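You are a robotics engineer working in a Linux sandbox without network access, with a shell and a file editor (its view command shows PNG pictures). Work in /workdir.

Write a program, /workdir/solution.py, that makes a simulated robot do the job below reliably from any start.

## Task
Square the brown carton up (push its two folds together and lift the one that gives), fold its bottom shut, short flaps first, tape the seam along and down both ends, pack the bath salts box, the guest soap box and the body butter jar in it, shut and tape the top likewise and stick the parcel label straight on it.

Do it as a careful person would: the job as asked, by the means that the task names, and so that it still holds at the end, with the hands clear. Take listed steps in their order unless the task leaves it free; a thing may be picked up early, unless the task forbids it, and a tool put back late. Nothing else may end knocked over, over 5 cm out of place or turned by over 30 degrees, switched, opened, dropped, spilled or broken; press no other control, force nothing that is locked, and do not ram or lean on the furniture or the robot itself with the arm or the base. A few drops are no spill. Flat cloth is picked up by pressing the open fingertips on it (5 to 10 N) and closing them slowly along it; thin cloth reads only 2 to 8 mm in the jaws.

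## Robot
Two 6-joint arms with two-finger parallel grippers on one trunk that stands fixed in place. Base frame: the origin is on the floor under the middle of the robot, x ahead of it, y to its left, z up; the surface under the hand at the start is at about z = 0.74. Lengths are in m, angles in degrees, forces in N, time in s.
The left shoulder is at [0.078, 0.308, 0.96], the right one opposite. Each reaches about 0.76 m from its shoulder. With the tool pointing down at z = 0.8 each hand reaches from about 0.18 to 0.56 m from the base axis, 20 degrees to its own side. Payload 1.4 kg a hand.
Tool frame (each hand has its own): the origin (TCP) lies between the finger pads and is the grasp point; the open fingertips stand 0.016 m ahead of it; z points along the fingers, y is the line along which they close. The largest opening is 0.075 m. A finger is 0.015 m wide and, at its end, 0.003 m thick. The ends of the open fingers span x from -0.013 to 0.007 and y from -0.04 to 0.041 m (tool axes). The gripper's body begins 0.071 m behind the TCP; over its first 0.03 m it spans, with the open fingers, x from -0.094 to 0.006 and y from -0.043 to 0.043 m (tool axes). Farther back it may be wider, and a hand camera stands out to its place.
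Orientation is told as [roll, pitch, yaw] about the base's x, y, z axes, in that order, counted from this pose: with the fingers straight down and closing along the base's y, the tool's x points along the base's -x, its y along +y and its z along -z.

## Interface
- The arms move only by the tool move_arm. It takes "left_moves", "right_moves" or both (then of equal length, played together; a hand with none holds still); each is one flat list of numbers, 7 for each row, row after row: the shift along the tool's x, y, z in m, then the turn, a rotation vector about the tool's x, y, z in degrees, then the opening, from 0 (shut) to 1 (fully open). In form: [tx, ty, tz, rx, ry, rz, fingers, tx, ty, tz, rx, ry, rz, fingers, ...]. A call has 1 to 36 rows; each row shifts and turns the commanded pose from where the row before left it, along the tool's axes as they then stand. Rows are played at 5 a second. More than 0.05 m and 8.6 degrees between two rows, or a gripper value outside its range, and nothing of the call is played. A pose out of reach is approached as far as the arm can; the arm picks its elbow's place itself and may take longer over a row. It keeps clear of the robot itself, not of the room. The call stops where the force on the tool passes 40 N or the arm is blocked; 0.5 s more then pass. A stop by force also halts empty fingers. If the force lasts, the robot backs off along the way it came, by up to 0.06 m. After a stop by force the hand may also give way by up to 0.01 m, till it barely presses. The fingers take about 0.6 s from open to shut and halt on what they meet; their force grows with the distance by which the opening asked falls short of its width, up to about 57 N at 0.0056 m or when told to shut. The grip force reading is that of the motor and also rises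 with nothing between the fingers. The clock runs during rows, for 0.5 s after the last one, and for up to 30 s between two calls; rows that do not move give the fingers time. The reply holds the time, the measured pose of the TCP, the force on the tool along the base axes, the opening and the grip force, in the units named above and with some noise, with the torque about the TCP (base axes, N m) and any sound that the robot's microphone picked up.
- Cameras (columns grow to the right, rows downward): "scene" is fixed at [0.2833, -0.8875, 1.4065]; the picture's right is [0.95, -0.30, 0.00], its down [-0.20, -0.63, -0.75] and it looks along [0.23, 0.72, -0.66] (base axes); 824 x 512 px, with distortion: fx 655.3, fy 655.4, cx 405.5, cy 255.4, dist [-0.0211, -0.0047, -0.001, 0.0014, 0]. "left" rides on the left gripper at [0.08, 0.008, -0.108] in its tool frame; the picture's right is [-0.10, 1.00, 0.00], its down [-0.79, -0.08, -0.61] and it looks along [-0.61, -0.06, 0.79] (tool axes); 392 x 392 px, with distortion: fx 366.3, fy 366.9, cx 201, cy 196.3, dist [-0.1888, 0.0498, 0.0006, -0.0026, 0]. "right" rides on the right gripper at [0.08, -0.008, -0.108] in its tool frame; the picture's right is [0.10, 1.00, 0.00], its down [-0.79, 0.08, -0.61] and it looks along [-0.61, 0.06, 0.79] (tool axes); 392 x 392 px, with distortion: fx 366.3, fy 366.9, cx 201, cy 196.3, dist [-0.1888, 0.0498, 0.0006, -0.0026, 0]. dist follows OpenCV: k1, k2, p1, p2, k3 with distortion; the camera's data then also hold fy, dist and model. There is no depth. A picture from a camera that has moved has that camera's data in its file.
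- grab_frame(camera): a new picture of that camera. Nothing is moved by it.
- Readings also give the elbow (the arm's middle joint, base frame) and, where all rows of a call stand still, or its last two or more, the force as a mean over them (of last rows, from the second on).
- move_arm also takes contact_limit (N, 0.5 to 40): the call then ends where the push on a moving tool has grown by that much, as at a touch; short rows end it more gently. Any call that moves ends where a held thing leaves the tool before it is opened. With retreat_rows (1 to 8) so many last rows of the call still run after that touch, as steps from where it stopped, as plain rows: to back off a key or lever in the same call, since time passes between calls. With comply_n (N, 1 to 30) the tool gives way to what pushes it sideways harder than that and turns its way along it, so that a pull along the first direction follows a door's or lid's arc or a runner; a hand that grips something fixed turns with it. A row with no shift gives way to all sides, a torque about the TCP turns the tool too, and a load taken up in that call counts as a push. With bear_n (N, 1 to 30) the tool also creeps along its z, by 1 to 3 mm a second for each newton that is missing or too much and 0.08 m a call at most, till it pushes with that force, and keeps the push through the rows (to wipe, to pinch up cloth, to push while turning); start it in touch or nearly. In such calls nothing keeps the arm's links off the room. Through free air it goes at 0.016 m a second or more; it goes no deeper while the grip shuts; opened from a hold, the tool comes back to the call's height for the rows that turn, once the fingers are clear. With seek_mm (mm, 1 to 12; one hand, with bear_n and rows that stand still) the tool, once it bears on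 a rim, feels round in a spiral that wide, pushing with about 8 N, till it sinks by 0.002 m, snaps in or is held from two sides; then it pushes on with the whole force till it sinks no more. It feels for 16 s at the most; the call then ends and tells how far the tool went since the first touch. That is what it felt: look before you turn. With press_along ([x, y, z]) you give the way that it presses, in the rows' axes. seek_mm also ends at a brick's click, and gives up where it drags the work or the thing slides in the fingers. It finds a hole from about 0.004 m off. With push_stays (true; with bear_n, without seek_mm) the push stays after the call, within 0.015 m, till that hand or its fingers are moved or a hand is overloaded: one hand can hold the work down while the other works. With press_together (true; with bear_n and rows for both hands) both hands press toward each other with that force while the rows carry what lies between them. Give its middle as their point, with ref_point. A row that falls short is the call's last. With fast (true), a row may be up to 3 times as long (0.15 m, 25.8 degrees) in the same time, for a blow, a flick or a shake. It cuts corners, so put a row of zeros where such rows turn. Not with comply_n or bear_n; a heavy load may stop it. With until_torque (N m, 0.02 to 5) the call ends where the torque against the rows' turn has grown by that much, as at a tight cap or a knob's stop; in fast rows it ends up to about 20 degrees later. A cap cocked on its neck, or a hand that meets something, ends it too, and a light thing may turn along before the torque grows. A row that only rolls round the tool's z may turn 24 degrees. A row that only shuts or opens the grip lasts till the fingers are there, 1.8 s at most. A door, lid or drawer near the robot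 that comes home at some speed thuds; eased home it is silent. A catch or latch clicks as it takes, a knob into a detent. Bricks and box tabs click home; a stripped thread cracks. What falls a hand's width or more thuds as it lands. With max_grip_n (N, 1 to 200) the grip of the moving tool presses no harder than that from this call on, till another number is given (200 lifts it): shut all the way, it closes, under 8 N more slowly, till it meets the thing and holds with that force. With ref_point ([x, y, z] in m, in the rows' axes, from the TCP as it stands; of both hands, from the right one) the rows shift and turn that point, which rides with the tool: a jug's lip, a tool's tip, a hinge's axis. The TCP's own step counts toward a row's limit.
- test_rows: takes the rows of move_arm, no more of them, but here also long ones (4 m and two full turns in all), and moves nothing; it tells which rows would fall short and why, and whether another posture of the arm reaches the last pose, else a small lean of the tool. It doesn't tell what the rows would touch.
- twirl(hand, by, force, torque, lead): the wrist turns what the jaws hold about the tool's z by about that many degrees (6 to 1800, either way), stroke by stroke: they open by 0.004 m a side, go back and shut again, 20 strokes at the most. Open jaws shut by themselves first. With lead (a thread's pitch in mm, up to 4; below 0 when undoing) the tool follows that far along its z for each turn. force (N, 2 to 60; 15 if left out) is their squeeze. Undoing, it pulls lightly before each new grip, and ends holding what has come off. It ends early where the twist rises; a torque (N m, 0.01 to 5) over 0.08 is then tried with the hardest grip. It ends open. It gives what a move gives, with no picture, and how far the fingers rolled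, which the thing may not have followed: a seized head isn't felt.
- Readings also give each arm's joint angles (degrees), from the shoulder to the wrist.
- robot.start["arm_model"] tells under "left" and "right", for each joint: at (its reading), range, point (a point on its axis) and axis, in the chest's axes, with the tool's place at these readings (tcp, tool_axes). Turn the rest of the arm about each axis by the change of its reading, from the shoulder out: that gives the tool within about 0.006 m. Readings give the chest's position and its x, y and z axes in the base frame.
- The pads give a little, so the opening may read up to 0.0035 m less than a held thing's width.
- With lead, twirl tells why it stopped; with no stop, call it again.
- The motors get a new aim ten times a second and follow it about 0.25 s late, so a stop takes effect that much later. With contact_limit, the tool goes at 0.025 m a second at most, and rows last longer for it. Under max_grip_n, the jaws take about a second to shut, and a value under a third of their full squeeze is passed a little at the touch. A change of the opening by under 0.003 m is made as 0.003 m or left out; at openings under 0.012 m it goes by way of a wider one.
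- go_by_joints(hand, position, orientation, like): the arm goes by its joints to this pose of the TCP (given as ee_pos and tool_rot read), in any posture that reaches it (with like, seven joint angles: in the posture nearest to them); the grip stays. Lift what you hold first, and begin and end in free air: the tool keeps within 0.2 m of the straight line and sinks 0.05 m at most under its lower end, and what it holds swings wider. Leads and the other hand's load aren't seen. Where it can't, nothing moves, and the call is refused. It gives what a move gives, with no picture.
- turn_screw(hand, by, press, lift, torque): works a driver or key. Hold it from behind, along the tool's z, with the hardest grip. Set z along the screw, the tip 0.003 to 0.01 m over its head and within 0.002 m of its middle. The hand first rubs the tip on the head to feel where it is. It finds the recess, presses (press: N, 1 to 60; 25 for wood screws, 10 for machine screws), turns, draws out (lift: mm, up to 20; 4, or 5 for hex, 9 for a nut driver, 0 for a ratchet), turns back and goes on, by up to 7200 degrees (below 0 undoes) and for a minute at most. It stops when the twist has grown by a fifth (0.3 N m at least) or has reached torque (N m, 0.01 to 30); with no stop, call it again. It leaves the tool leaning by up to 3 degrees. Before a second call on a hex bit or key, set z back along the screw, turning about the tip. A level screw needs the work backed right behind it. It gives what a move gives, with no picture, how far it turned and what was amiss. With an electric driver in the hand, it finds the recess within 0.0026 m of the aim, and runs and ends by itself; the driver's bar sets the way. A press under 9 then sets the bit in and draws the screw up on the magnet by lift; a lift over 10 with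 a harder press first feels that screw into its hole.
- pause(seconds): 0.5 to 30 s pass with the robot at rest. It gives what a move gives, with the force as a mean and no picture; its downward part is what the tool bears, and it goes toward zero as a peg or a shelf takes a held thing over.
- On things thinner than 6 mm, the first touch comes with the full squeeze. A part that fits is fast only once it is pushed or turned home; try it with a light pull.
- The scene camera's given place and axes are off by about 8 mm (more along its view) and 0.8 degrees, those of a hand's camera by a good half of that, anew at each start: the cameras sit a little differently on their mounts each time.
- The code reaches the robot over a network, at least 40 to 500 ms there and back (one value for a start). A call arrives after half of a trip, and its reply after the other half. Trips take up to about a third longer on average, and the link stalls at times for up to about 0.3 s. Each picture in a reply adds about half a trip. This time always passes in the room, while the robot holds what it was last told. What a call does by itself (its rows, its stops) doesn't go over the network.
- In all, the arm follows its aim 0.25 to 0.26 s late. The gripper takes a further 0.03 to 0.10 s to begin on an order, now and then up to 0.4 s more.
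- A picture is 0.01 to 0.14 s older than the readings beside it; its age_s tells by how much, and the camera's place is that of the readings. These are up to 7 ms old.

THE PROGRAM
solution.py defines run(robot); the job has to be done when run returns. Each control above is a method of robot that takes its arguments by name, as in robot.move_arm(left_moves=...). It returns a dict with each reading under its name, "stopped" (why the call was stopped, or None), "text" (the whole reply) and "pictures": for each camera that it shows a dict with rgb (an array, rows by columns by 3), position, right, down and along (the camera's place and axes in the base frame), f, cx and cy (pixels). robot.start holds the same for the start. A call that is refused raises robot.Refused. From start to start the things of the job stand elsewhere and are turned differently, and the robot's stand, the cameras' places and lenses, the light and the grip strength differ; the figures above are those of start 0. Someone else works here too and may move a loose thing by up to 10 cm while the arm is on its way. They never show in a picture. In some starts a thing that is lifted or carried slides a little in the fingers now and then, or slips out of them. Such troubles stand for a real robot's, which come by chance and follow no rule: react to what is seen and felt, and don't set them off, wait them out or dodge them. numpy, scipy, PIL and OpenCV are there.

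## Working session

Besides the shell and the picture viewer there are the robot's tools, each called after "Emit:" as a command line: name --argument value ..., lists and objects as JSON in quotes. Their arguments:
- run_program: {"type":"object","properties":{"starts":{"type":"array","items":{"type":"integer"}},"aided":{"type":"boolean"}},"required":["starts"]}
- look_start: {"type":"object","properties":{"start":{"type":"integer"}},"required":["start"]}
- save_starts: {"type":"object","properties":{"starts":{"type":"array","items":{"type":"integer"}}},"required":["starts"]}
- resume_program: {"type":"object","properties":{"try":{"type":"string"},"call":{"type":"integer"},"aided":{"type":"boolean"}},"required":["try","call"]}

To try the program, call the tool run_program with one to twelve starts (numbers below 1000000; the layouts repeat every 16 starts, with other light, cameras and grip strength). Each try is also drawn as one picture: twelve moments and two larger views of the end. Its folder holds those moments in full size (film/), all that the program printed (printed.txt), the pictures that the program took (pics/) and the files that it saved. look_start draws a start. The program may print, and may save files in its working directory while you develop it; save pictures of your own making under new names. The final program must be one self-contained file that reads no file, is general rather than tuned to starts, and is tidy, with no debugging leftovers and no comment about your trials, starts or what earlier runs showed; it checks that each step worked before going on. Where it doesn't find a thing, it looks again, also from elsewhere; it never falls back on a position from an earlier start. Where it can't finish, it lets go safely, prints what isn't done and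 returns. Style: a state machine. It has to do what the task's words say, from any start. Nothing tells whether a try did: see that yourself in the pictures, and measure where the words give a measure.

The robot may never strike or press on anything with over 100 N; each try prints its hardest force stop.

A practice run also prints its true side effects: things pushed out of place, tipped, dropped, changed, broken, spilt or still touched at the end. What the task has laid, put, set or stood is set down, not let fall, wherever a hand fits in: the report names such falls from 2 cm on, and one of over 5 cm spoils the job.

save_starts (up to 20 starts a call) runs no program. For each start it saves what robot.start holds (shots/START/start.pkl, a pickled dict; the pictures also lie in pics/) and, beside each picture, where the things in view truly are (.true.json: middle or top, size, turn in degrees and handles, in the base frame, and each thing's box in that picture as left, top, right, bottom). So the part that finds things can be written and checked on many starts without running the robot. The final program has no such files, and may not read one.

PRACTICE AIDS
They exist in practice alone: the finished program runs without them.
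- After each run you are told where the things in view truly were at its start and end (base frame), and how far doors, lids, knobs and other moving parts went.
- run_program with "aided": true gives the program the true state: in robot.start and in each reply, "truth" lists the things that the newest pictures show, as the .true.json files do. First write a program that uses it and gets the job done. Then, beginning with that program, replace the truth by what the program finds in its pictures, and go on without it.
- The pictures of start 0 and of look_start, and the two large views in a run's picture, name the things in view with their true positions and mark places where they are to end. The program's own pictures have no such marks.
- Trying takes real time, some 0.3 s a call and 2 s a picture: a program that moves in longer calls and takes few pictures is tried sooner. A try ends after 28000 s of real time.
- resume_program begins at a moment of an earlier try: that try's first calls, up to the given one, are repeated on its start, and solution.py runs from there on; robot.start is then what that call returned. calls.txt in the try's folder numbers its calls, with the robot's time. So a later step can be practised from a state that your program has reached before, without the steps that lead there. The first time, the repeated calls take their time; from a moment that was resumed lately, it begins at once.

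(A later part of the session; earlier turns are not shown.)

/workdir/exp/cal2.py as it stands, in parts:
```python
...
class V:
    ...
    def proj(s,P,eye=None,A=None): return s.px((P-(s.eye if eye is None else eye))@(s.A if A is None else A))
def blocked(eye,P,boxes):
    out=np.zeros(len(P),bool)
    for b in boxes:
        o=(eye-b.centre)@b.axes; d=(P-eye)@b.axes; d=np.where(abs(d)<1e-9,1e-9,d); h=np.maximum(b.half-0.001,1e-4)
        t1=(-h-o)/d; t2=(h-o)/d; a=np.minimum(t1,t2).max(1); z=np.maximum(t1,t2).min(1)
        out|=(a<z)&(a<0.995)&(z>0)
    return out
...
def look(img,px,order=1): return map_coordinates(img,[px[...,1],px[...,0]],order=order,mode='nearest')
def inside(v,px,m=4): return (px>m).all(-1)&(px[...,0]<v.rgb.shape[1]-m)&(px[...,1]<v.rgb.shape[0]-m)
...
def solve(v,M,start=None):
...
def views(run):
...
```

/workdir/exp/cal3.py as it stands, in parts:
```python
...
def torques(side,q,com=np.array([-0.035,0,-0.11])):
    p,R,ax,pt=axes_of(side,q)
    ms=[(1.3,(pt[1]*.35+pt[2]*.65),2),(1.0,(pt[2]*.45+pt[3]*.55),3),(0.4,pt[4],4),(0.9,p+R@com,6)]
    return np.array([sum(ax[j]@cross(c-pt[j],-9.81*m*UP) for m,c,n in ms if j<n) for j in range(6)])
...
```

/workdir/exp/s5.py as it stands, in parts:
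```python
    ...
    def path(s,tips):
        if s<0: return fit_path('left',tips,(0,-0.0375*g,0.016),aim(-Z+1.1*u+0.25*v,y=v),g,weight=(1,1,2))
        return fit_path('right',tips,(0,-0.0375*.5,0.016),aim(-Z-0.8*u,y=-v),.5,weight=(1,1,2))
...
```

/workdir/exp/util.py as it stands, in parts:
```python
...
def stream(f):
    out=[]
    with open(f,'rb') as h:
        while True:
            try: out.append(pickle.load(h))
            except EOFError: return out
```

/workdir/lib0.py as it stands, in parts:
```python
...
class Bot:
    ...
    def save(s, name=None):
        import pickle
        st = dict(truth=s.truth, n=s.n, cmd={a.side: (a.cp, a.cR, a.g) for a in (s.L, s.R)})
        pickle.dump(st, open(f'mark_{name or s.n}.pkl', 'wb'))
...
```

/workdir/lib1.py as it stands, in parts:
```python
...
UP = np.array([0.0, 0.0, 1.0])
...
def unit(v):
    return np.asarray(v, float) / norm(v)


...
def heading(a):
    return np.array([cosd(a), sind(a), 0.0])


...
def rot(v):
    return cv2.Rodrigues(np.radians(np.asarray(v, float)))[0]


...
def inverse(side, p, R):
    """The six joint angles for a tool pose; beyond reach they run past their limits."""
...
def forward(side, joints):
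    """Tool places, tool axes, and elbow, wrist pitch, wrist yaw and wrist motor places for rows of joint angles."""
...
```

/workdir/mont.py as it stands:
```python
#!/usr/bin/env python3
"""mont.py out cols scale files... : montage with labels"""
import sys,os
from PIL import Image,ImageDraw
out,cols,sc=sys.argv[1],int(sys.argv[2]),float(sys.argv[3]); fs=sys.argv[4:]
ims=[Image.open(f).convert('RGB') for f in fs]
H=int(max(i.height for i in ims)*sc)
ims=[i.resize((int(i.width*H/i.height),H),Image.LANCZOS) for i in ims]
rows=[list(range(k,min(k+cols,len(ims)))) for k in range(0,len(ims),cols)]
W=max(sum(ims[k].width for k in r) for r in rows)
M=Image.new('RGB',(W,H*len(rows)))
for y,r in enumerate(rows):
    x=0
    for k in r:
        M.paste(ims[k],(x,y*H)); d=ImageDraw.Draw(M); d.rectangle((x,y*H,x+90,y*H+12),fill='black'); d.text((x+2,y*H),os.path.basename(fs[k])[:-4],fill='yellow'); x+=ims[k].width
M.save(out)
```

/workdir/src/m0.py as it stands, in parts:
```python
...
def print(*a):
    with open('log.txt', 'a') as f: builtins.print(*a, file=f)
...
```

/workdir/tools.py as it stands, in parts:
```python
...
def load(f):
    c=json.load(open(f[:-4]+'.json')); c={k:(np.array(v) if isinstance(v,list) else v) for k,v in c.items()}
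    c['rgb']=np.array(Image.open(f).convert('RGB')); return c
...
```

```bash
cd /workdir && cat > exp/cal4.py <<'E'
import sys; sys.path[:0]=['/workdir','/workdir/exp']
from cal3 import *
def loadall():
    D=[]
    for st in (5,21,3,8,40):
        vs,M,O=views(f'runs/069_start{st}'); S=pickle.load(open(f'/tmp/cal{st}.pkl','rb'))
        for v,s in zip(vs,S):
            v.s=s; v.st=st; v.M=M; v.q=inverse(v.side,v.p,v.R); v.tau=torques(v.side,v.q); v.mc=v.R.T@(v.eye-v.p); v.mA=v.R.T@v.A; D.append(v)
            v.lag=v.q-inverse(v.side,*v.cmd)
    return D
def pose(v,x):
    dq=x[:6].copy()
    if len(x)>12: dq[1:5]+=x[12:16]*v.tau[1:5]
    if len(x)>16: dq+=x[16:22]*np.tanh(v.tau/0.05)
    p,R,_=forward(v.side,v.q+dq); return p[0]+R[0]@(v.mc+x[6:9]/1000),R[0]@v.mA@rot(x[9:12])
def fit(vs,n,x0=None,pri=None):
    x=np.zeros(n); 
    if x0 is not None: x[:min(n,len(x0))]=x0[:n]
    sig=np.r_[[5]*6,[10]*3,[2]*3,.1,.1,1,1,[1]*6][:n]
    def f(x): return np.concatenate([((v.proj(v.s['Q'][::3],*pose(v,x))-v.s['px'][::3])*v.s['n'][::3]).sum(1) for v in vs]+[3*x/sig])
    r=least_squares(f,x,loss='soft_l1',f_scale=1.0,x_scale=sig,max_nfev=30); return r.x,np.median(abs(r.fun[:-n]))*1.48
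if __name__=='__main__':
    D=loadall(); X={}
    for st in (5,21,3,8,40):
        for side in(1,-1):
            vs=[v for v in D if v.st==st and v.side==side and v.s]; x,e=fit(vs,16)
            for it in range(2):
                for v in vs: v.s=solve(v,v.M,pose(v,x)) or v.s
                x,e=fit(vs,16,x)
            x12,e12=fit(vs,12,x); x22,e22=fit(vs,22,x); X[st,side]=x
            print(st,side,'off',x[:6].round(1),'mount',x[6:9].round(0),x[9:12].round(1),'sag',x[12:].round(2),'err px %.2f %.2f %.2f'%(e12,e,e22),'bl',x22[17:].round(1),'frac %.2f'%np.mean([v.s['frac'] for v in vs]))
        pickle.dump([v.s for v in D if v.st==st],open(f'/tmp/cal{st}.pkl','wb'))
    pickle.dump(X,open('/tmp/calx.pkl','wb'))
E
time python3 exp/cal4.py
```

```text
5 1 off [-0.2 -0.1  0.6  1.9  0.9 -2. ] mount [-0. -2.  5.] [ 0.1 -0.1  0.7] sag [-0.09 -0.17  0.97  0.46] err px 1.80 1.07 1.04 bl [-0.   0.   0.1 -0.   0.5] frac 0.84
5 -1 off [ 1.2 -1.1 -0.1 -1.8  1.5 -1.1] mount [ 2. -3. -5.] [0.4 0.2 0.2] sag [0.12 0.07 0.33 0.98] err px 1.21 0.75 0.74 bl [-0.  -0.  -0.1  0.   0.1] frac 0.85
21 1 off [-0.2 -0.   0.6  1.9  0.9 -1.7] mount [-13.  -3.  12.] [ 0.1 -0.   1.5] sag [-0.1  -0.22  0.91 -0.03] err px 2.10 1.00 1.05 bl [-0.   0.   0.1 -0.1  0.4] frac 0.84
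21 -1 off [ 1.1 -1.5  0.2 -2.   1.5 -1.1] mount [ 3. -2. -3.] [ 0.3 -0.1  0.1] sag [0.13 0.07 0.39 1.06] err px 1.35 0.83 0.82 bl [-0.   0.  -0.   0.1  0.1] frac 0.86
3 1 off [-0.9 -1.5  0.9  0.  -2.1 -3.5] mount [2. 1. 3.] [-0.4 -0.2  0.2] sag [ 0.05 -0.02  0.71  0.52] err px 1.17 1.06 0.93 bl [-0.   0.   0.   0.3 -0. ] frac 0.78
3 -1 off [-0.6  0.1 -0.4  1.5 -0.3 -1.3] mount [-5. -4. -0.] [ 0.1 -0.4  0.1] sag [-0.01  0.01  0.75  0.52] err px 1.12 0.90 0.94 bl [ 0.  -0.  -0.   0.2  0. ] frac 0.82
8 1 off [-1.1 -2.3  0.8 -1.3 -2.9 -0.7] mount [-7. -5.  0.] [0.5 0.4 0. ] sag [ 0.12  0.14 -0.    0.39] err px 1.22 0.83 0.86 bl [-0.1  0.  -0.1  0.2  0. ] frac 0.84
8 -1 off [ 0.9 -0.2 -0.4 -1.2  1.7 -0.5] mount [-3.  1. -5.] [-0.2 -0.2 -0.5] sag [ 0.04  0.1  -0.02 -0.14] err px 0.94 0.71 0.64 bl [-0.   0.   0.2  0.1 -0.1] frac 0.86
40 1 off [-1.1 -2.1  0.9 -1.4 -2.9 -0.7] mount [ 3.  4. -8.] [ 0.3  0.4 -0. ] sag [ 0.1  0.1 -0.  -0. ] err px 1.13 0.86 0.83 bl [-0.   0.  -0.1  0.1  0.4] frac 0.84
40 -1 off [ 0.8 -0.4 -0.2 -1.3  1.7 -1. ] mount [-2.  4. -2.] [-0.1 -0.  -0.2] sag [ 0.06  0.1  -0.02 -0.08] err px 1.04 0.72 0.67 bl [-0.   0.   0.1  0.1  0. ] frac 0.82
real	0m36.281s
user	0m49.107s
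sys	0m0.441s
```

```bash
cd /workdir && cat > exp/cal5.py <<'E'
import sys; sys.path[:0]=['/workdir','/workdir/exp']
from cal4 import *
D=loadall(); X=pickle.load(open('/tmp/calx.pkl','rb'))
mid=np.array([20,20,100,40,90,0])
bases={'none':lambda v:np.zeros((0,6)),
 'gain':lambda v:np.diag((v.q-mid)/60),
 'sag':lambda v:np.diag(v.tau/[1,6,3,.7,.4,.1])[1:5],
 'sag+gain':lambda v:np.vstack([np.diag(v.tau/[1,6,3,.7,.4,.1])[1:5],np.diag((v.q-mid)/60)]),
 'sag+sgn':lambda v:np.vstack([np.diag(v.tau/[1,6,3,.7,.4,.1])[1:5],np.diag(np.tanh(v.tau/.05))[3:]]),
 'sag+lag':lambda v:np.vstack([np.diag(v.tau/[1,6,3,.7,.4,.1])[1:5],np.diag(v.lag)]),
 'harm':lambda v:np.vstack([np.diag(np.sin(np.radians(v.q))),np.diag(np.cos(np.radians(v.q)))]),
 'sag+harm':lambda v:np.vstack([np.diag(v.tau/[1,6,3,.7,.4,.1])[1:5],np.diag(np.sin(np.radians(v.q))),np.diag(np.cos(np.radians(v.q)))])}
def run(vs,b,x0):
    Bs=[b(v) for v in vs]; n=12+len(Bs[0]); x=np.r_[x0[:12],np.zeros(n-12)]; sig=np.r_[[5]*6,[10]*3,[1]*3,[1]*(n-12)]
    def f(x): return np.concatenate([((v.proj(v.s['Q'][::3],*pose(v,np.r_[x[:6]+x[12:]@B,x[6:12]]))-v.s['px'][::3])*v.s['n'][::3]).sum(1) for v,B in zip(vs,Bs)]+[2*x/sig])
    r=least_squares(f,x,loss='soft_l1',f_scale=1.0,x_scale=sig,max_nfev=25); return r.x,np.median(abs(r.fun[:-n]))*1.48
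for st in (5,21,3,8):
  for side in(1,-1):
    vs=[v for v in D if v.st==st and v.side==side and v.s and v.s['frac']>0.68]; R={k:run(vs,b,X[st,side]) for k,b in bases.items()}
    print(st,side,len(vs),' '.join(f'{k}:{e:.2f}' for k,(x,e) in R.items()))
    x=R['sag+gain'][0]; print('     off',x[:6].round(1),'sag',x[12:16].round(1),'gain',x[16:].round(1),' lag',R['sag+lag'][0][16:].round(1))
L=np.array([np.r_[v.lag,v.tau[1:5]] for v in D]); print('lag mean',L.mean(0).round(2),'sd',L.std(0).round(2))
for j in range(1,5): print(j,np.polyfit(L[:,5+j],L[:,j],1).round(2))
E
time python3 exp/cal5.py
```

```text
5 1 18 none:1.80 gain:1.08 sag:1.06 sag+gain:0.92 sag+sgn:1.05 sag+lag:1.02 harm:0.92 sag+harm:0.83
     off [-0.1 -3.8 -0.9  3.   0.9 -2.3] sag [ 3.6 -0.7  0.8  0.8] gain [-0.1 -3.1  1.8  1.2  0.6 -0.2]  lag [-0.3 -0.1 -0.2  0.1  0.   0.4]
5 -1 18 none:1.21 gain:0.72 sag:0.75 sag+gain:0.71 sag+sgn:0.74 sag+lag:0.67 harm:0.72 sag+harm:0.64
     off [ 1.1 -0.6  0.6 -2.3  1.5 -1.1] sag [-0.   0.2  0.1  0.1] gain [ 0.1  0.3 -0.6 -0.4 -0.3  0.1]  lag [-0.6  0.1  0.   0.  -0.1  0.3]
21 1 18 none:2.11 gain:1.12 sag:1.01 sag+gain:0.99 sag+sgn:1.04 sag+lag:0.92 harm:0.92 sag+harm:0.87
     off [-0.2 -3.5 -1.   3.2  1.  -2.2] sag [ 3.4 -0.8  0.6  0.9] gain [-0.1 -3.2  1.6  0.9  0.9 -0.1]  lag [-0.1  0.4 -0.1 -0.  -0.1 -0.1]
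21 -1 18 none:1.35 gain:0.81 sag:0.83 sag+gain:0.79 sag+sgn:0.82 sag+lag:0.76 harm:0.77 sag+harm:0.66
     off [ 1.1 -1.4  0.8 -2.4  1.5 -1.1] sag [0.4 0.2 0.2 0.2] gain [ 0.  -0.1 -0.5 -0.4 -0.3  0.1]  lag [ 0.1  0.1  0.   0.  -0.1  0.1]
3 1 16 none:1.19 gain:1.12 sag:0.99 sag+gain:0.73 sag+sgn:0.85 sag+lag:0.94 harm:0.97 sag+harm:0.82
     off [-0.9 -3.1  0.2  0.8 -2.1 -3.6] sag [ 2.4 -0.3  0.4  1.1] gain [-0.2 -2.2  0.5  0.1  1.  -0. ]  lag [0.2 0.2 0.1 0.1 0.1 0.1]
3 -1 18 none:1.12 gain:0.99 sag:0.89 sag+gain:0.86 sag+sgn:0.94 sag+lag:0.79 harm:0.88 sag+harm:0.85
     off [-0.6  0.3 -1.1  1.7 -0.3 -1.2] sag [0.3 0.2 0.4 1.2] gain [-0.  -0.   0.5  0.3  1.2  0. ]  lag [-0.  -0.1  0.   0.2  0.1  0.1]
8 1 18 none:1.22 gain:0.86 sag:0.84 sag+gain:0.79 sag+sgn:0.86 sag+lag:0.85 harm:0.73 sag+harm:0.70
     off [-1.1 -2.9  1.5 -1.2 -2.9 -0.7] sag [ 1.4 -0.  -0.2  0.8] gain [ 0.1 -1.1 -0.2 -0.3  0.8 -0. ]  lag [-0.5  0.4  0.1  0.  -0.1  0. ]
8 -1 18 none:0.94 gain:0.74 sag:0.71 sag+gain:0.67 sag+sgn:0.64 sag+lag:0.63 harm:0.61 sag+harm:0.58
     off [ 0.8 -0.  -0.8 -1.   1.7 -0.7] sag [-0.1  0.6 -0.1 -0.1] gain [ 0.1  0.5  0.  -0.1 -0.2  0. ]  lag [0.5 0.2 0.  0.  0.  0.1]
lag mean [-0.01 -0.04  0.11  0.09 -0.02 -0.01  7.46  4.63  0.36  0.03] sd [0.13 0.36 0.58 0.68 0.62 0.57 2.49 0.5  0.46 0.3 ]
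1 [-0.05  0.35]
2 [-0.05  0.36]
3 [ 0.42 -0.06]
4 [ 1.   -0.05]
real	0m34.588s
user	1m5.390s
sys	0m0.350s
```

```bash
cd /workdir && cat > exp/cal6.py <<'E'
import sys; sys.path[:0]=['/workdir','/workdir/exp']
from cal4 import *
D=loadall(); X=pickle.load(open('/tmp/calx.pkl','rb')); ims=[]; raw=[]
for st in (5,21,3,8,40):
    for side in (1,-1):
        vs=[v for v in D if v.st==st and v.side==side]; v=vs[0]; x=X[st,side]; m=np.mean([w.rgb for w in vs],0).astype(np.uint8); print(st,side,v.mc,x[6:9].round(1),np.round(v.reply['left_gripper_width' if side==1 else 'right_gripper_width'],4))
        a=np.arange(-.07,.07,.0004); b=np.arange(.03,-.06,-.0004)
        P=np.array([.006,0,0])+a[None,:,None]*np.array([0,1,0])+b[:,None,None]*UP; q=v.proj(P,v.mc+x[6:9]/1000,v.mA@rot(x[9:12])).astype(np.float32); im=cv2.remap(m,q[...,0],q[...,1],cv2.INTER_CUBIC); im[::25,::25]=(255,0,0); im[35,::3]=(0,255,0); im[::3,[81,269]]=(0,255,0); ims.append(im); raw.append(m)
top=np.vstack([np.hstack(ims[i:i+4]) for i in (0,4)]); r=cv2.resize(raw[0][100:392],None,fx=700/392,fy=700/392,interpolation=cv2.INTER_CUBIC); r2=cv2.resize(raw[5][100:392],None,fx=700/392,fy=700/392,interpolation=cv2.INTER_CUBIC)
Image.fromarray(np.vstack([top,np.hstack([r,r2])])).save('v/a.png')
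E
python3 exp/cal6.py
```

```text
5 1 [ 0.0804  0.0079 -0.1075] [-0.3 -2.   4.9] 0.075
5 -1 [ 0.0795 -0.0077 -0.1075] [ 2.  -3.  -5.5] 0.075
21 1 [ 0.0807  0.0073 -0.1067] [-12.8  -2.6  11.8] 0.075
21 -1 [ 0.0791 -0.0073 -0.108 ] [ 3.2 -2.  -3. ] 0.075
3 1 [ 0.0794  0.0076 -0.1066] [1.5 0.7 3.3] 0.0749
3 -1 [ 0.08   -0.0082 -0.1085] [-5.  -4.  -0.4] 0.0749
8 1 [ 0.0802  0.0082 -0.1069] [-6.9 -4.7  0.2] 0.075
8 -1 [ 0.0802 -0.0078 -0.1084] [-3.1  1.2 -5.1] 0.075
40 1 [ 0.0805  0.0076 -0.1072] [ 2.8  4.2 -8.2] 0.0749
40 -1 [ 0.0795 -0.008  -0.1078] [-2.3  4.2 -2.3] 0.0749
```

View /workdir/v/a.png

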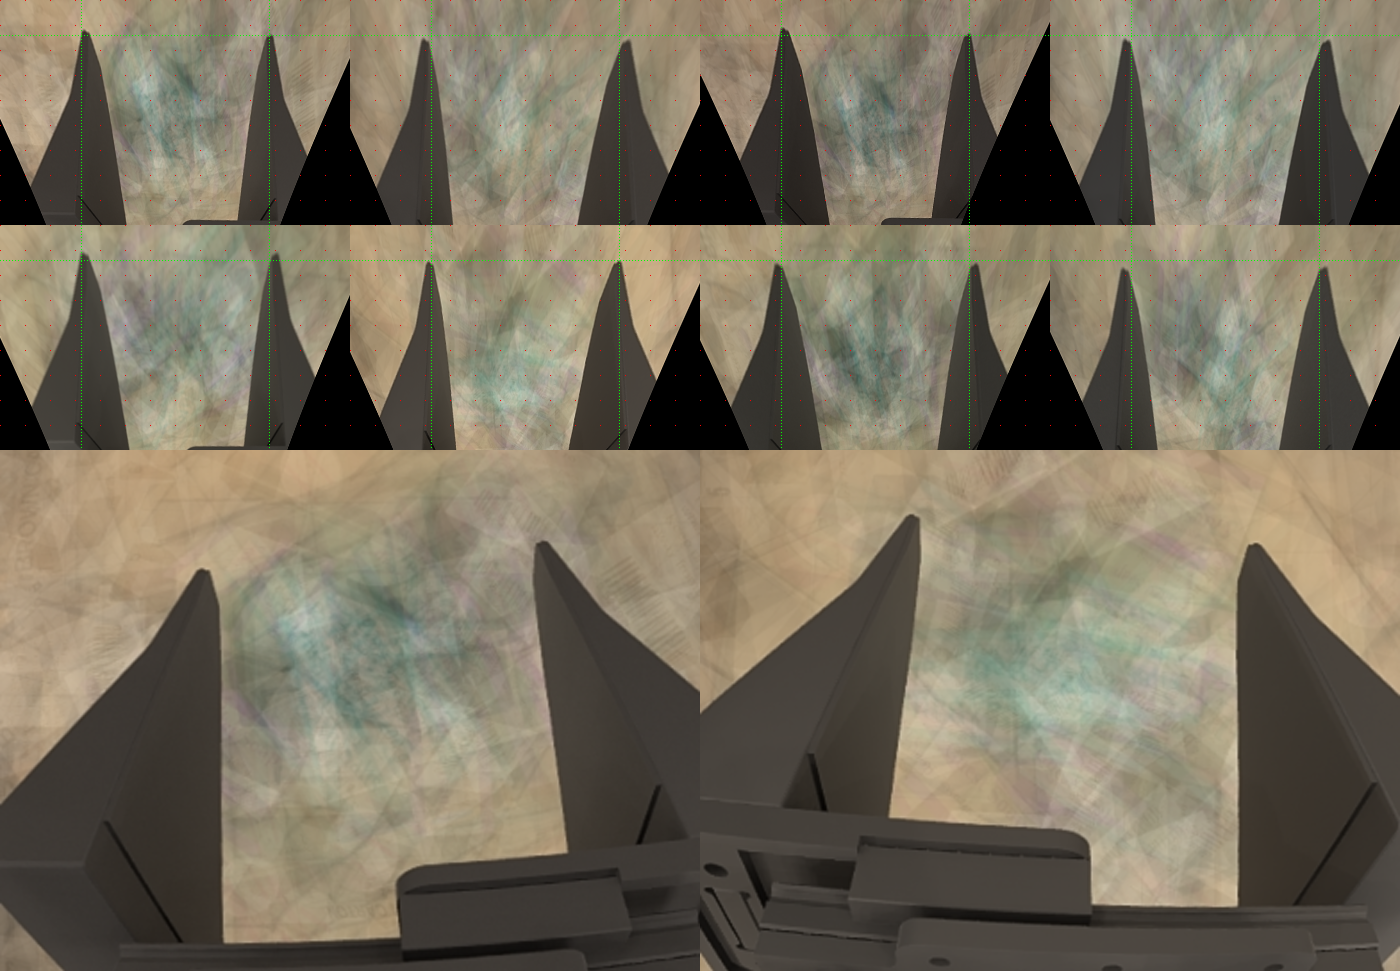

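```bash
cd /workdir && cat > exp/cal7.py <<'E'
import sys; sys.path[:0]=['/workdir','/workdir/exp']
from cal4 import *
D=loadall(); X=pickle.load(open('/tmp/calx.pkl','rb'))
def tips(vs,PT):
    v=vs[0]; g=cv2.resize(np.median([w.rgb.mean(2) for w in vs],0).astype(np.float32),None,fx=4,fy=4,interpolation=cv2.INTER_CUBIC); out=[]
    for s in(-1,1):
        P=PT*[1,s,1]; a,b=v.proj(np.array([P,P-[0.008,-s*0.002,0.02]]),v.mc,v.mA); d=unit(a-b)
        ys,xs=np.nonzero(g>-1e9); 
        win=g[int(a[1]*4)-160:int(a[1]*4)+200,int(a[0]*4)-160:int(a[0]*4)+160]; lo,hi=np.percentile(win,[3,70])
        n,lab,st,_=cv2.connectedComponentsWithStats((win<lo+0.45*(hi-lo)).astype(np.uint8)); k=1+st[1:,4].argmax(); ys,xs=np.nonzero(lab==k); q=(np.c_[xs+int(a[0]*4)-160,ys+int(a[1]*4)-160]+.5)/4-.5
        h=q@d; out.append(q[h>h.max()-4].mean(0))
    return np.array(out)
PT=np.array([.005,.039,.015]); TP={}
for k,x in X.items():
    vs=[v for v in D if (v.st,v.side)==k]; TP[k]=tips(vs,PT); t2=tips(vs[::2],PT); v=vs[0]
    r=least_squares(lambda m:(v.proj(np.array([PT*[1,-1,1],PT]),v.mc+m/1000,v.mA@rot(x[9:12]))-TP[k]).ravel(),np.zeros(3)); print(k,'tips',TP[k].round(1).ravel(),abs(t2-TP[k]).max().round(1),'mount',r.x.round(1),'kin',x[6:9].round(1),'diff',(r.x-x[6:9]).round(1),'res',abs(r.fun).max().round(2))
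pickle.dump(TP,open('/tmp/tips.pkl','wb'))
E
python3 exp/cal7.py
```

```text
(5, 1) tips [113.6 168.6 303.  152.8] 6.0 mount [ 3.7 -2.8 -3.4] kin [-0.3 -2.   4.9] diff [ 4.  -0.8 -8.3] res 1.07
(5, -1) tips [108.1 148.9 304.7 166.3] 0.1 mount [-0.9 -2.9  0.4] kin [ 2.  -3.  -5.5] diff [-2.9  0.2  5.9] res 0.45
(21, 1) tips [103.4 152.3 309.9 132.6] 0.0 mount [-9.2 -2.9  2.6] kin [-12.8  -2.6  11.8] diff [ 3.7 -0.3 -9.2] res 1.46
(21, -1) tips [106.9 153.4 303.8 170.4] 0.0 mount [ 0.9 -2.2  1.9] kin [ 3.2 -2.  -3. ] diff [-2.3 -0.2  4.9] res 0.3
(3, 1) tips [109.6 165.4 302.6 148.7] 26.3 mount [ 2.7 -1.  -2.2] kin [1.5 0.7 3.3] diff [ 1.1 -1.7 -5.4] res 0.02
(3, -1) tips [118.7 138.2 309.8 154.3] 0.2 mount [-2.9 -3.7 -4.6] kin [-5.  -4.  -0.4] diff [ 2.2  0.4 -4.1] res 0.1
(8, 1) tips [105.5 155.1 310.9 137.6] 0.1 mount [-7.8 -5.2  2.4] kin [-6.9 -4.7  0.2] diff [-0.9 -0.5  2.2] res 0.19
(8, -1) tips [ 99.1 135.5 298.  153.7] 0.2 mount [-4.9  2.   0.3] kin [-3.1  1.2 -5.1] diff [-1.8  0.8  5.4] res 0.25
(40, 1) tips [ 94.6 165.6 282.1 149.2] 0.2 mount [ 1.7  4.5 -6. ] kin [ 2.8  4.2 -8.2] diff [-1.1  0.4  2.2] res 0.4
(40, -1) tips [ 88.3 142.5 289.9 160.6] 0.1 mount [-2.9  4.9  2.7] kin [-2.3  4.2 -2.3] diff [-0.6  0.7  5. ] res 0.4
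```

```bash
cd /workdir && cat > exp/col1.py <<'E'
import sys; sys.path[:0]=['/workdir','/workdir/exp']
from cal4 import *
D=loadall(); X=pickle.load(open('/tmp/calx.pkl','rb')); out={}
for st in (5,21,3,8,40):
    O=stream(f'runs/069_start{st}/obs.pkl'); T={}
    for o in O:
        for t in o.get('truth') or []: T.setdefault(t['name'],t)
    def pts(n,uv,z=None):
        t=T[n]; z=t['centre'][2]+t['size'][2]/2 if z is None else z
        return np.array([np.array([*t['centre'][:2],z])+heading(t['yaw'])*a*t['size'][0]+heading(t['yaw']+90)*b*t['size'][1] for a,b in uv])
    ends=[(a,b) for a in(-.4,-.2,0,.2,.4) for b in(-.425,.425)]
    j=T['body butter jar']['centre']
    C={'teal':pts('bath salts box',ends),'purple':pts('guest soap box',ends),'band':pts('bath salts box',[(a,b) for a in(-.45,.45) for b in(-.2,0,.2)]),'label':pts('parcel label',[(a,b) for a in(-.3,0,.3) for b in(-.46,.46)]),
       'tray':pts('toiletries tray',[(a,b) for a in(-.44,0,.44) for b in(-.44,.44)],.745),'jarside':np.array([np.array([*j[:2],.757])+heading(a)*.025 for a in range(0,360,30)]),'card':pts('brown carton',[(a,b) for a in(-.3,-.1,.1,.3) for b in(-.3,.3)],.75),'table':pts('toiletries tray',[(a,b) for a in(-.7,) for b in(-.4,0,.4)],.74)}
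    for v in D:
        if v.st!=st or not v.s or v.s['frac']<.75: continue
        hsv=cv2.cvtColor(cv2.GaussianBlur(v.rgb.astype(np.float32)/255,(0,0),1),cv2.COLOR_RGB2HSV)
        for k,P in C.items():
            px=v.proj(P,v.s['eye'],v.s['A']); ok=inside(v,px)&(look(v.mask,px,0)==0)&~blocked(v.s['eye'],P,v.M[2]); q=px[ok].round().astype(int); out.setdefault(k,[]).append(hsv[q[:,1],q[:,0]])
for k,v in out.items():
    v=np.vstack(v); print(k,len(v),'H',np.percentile(v[:,0],[2,10,50,90,98]).round(),'S',np.percentile(v[:,1],[2,10,50,90,98]).round(2),'V',np.percentile(v[:,2],[2,10,50,90,98]).round(2))
E
python3 exp/col1.py; python3 mont.py v/a.png 4 0.47 $(for i in $(seq 0 15); do echo shots/$i/pics/000_scene.png; done)
```

```text
teal 1551 H [160. 173. 177. 183. 185.] S [0.17 0.33 0.53 0.62 0.66] V [0.5  0.56 0.65 0.74 0.88]
purple 1085 H [263. 267. 273. 278. 281.] S [0.26 0.36 0.43 0.48 0.49] V [0.62 0.68 0.78 0.86 0.9 ]
band 909 H [ 28.  30.  55. 110. 197.] S [0.   0.01 0.05 0.12 0.13] V [0.81 0.86 0.97 1.   1.  ]
label 645 H [ 12.  23.  54. 201. 310.] S [0.   0.   0.01 0.05 0.08] V [0.75 0.83 0.95 1.   1.  ]
tray 481 H [100. 107. 121. 148. 171.] S [0.12 0.17 0.2  0.23 0.34] V [0.26 0.41 0.53 0.61 0.65]
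jarside 605 H [  2.  14. 336. 352. 357.] S [0.04 0.08 0.27 0.43 0.46] V [0.19 0.24 0.36 0.61 0.92]
card 351 H [30. 31. 34. 36. 36.] S [0.23 0.37 0.45 0.46 0.48] V [0.37 0.65 0.75 0.88 0.93]
table 304 H [32. 34. 37. 39. 41.] S [0.2  0.25 0.31 0.35 0.35] V [0.58 0.64 0.76 0.84 0.88]
```

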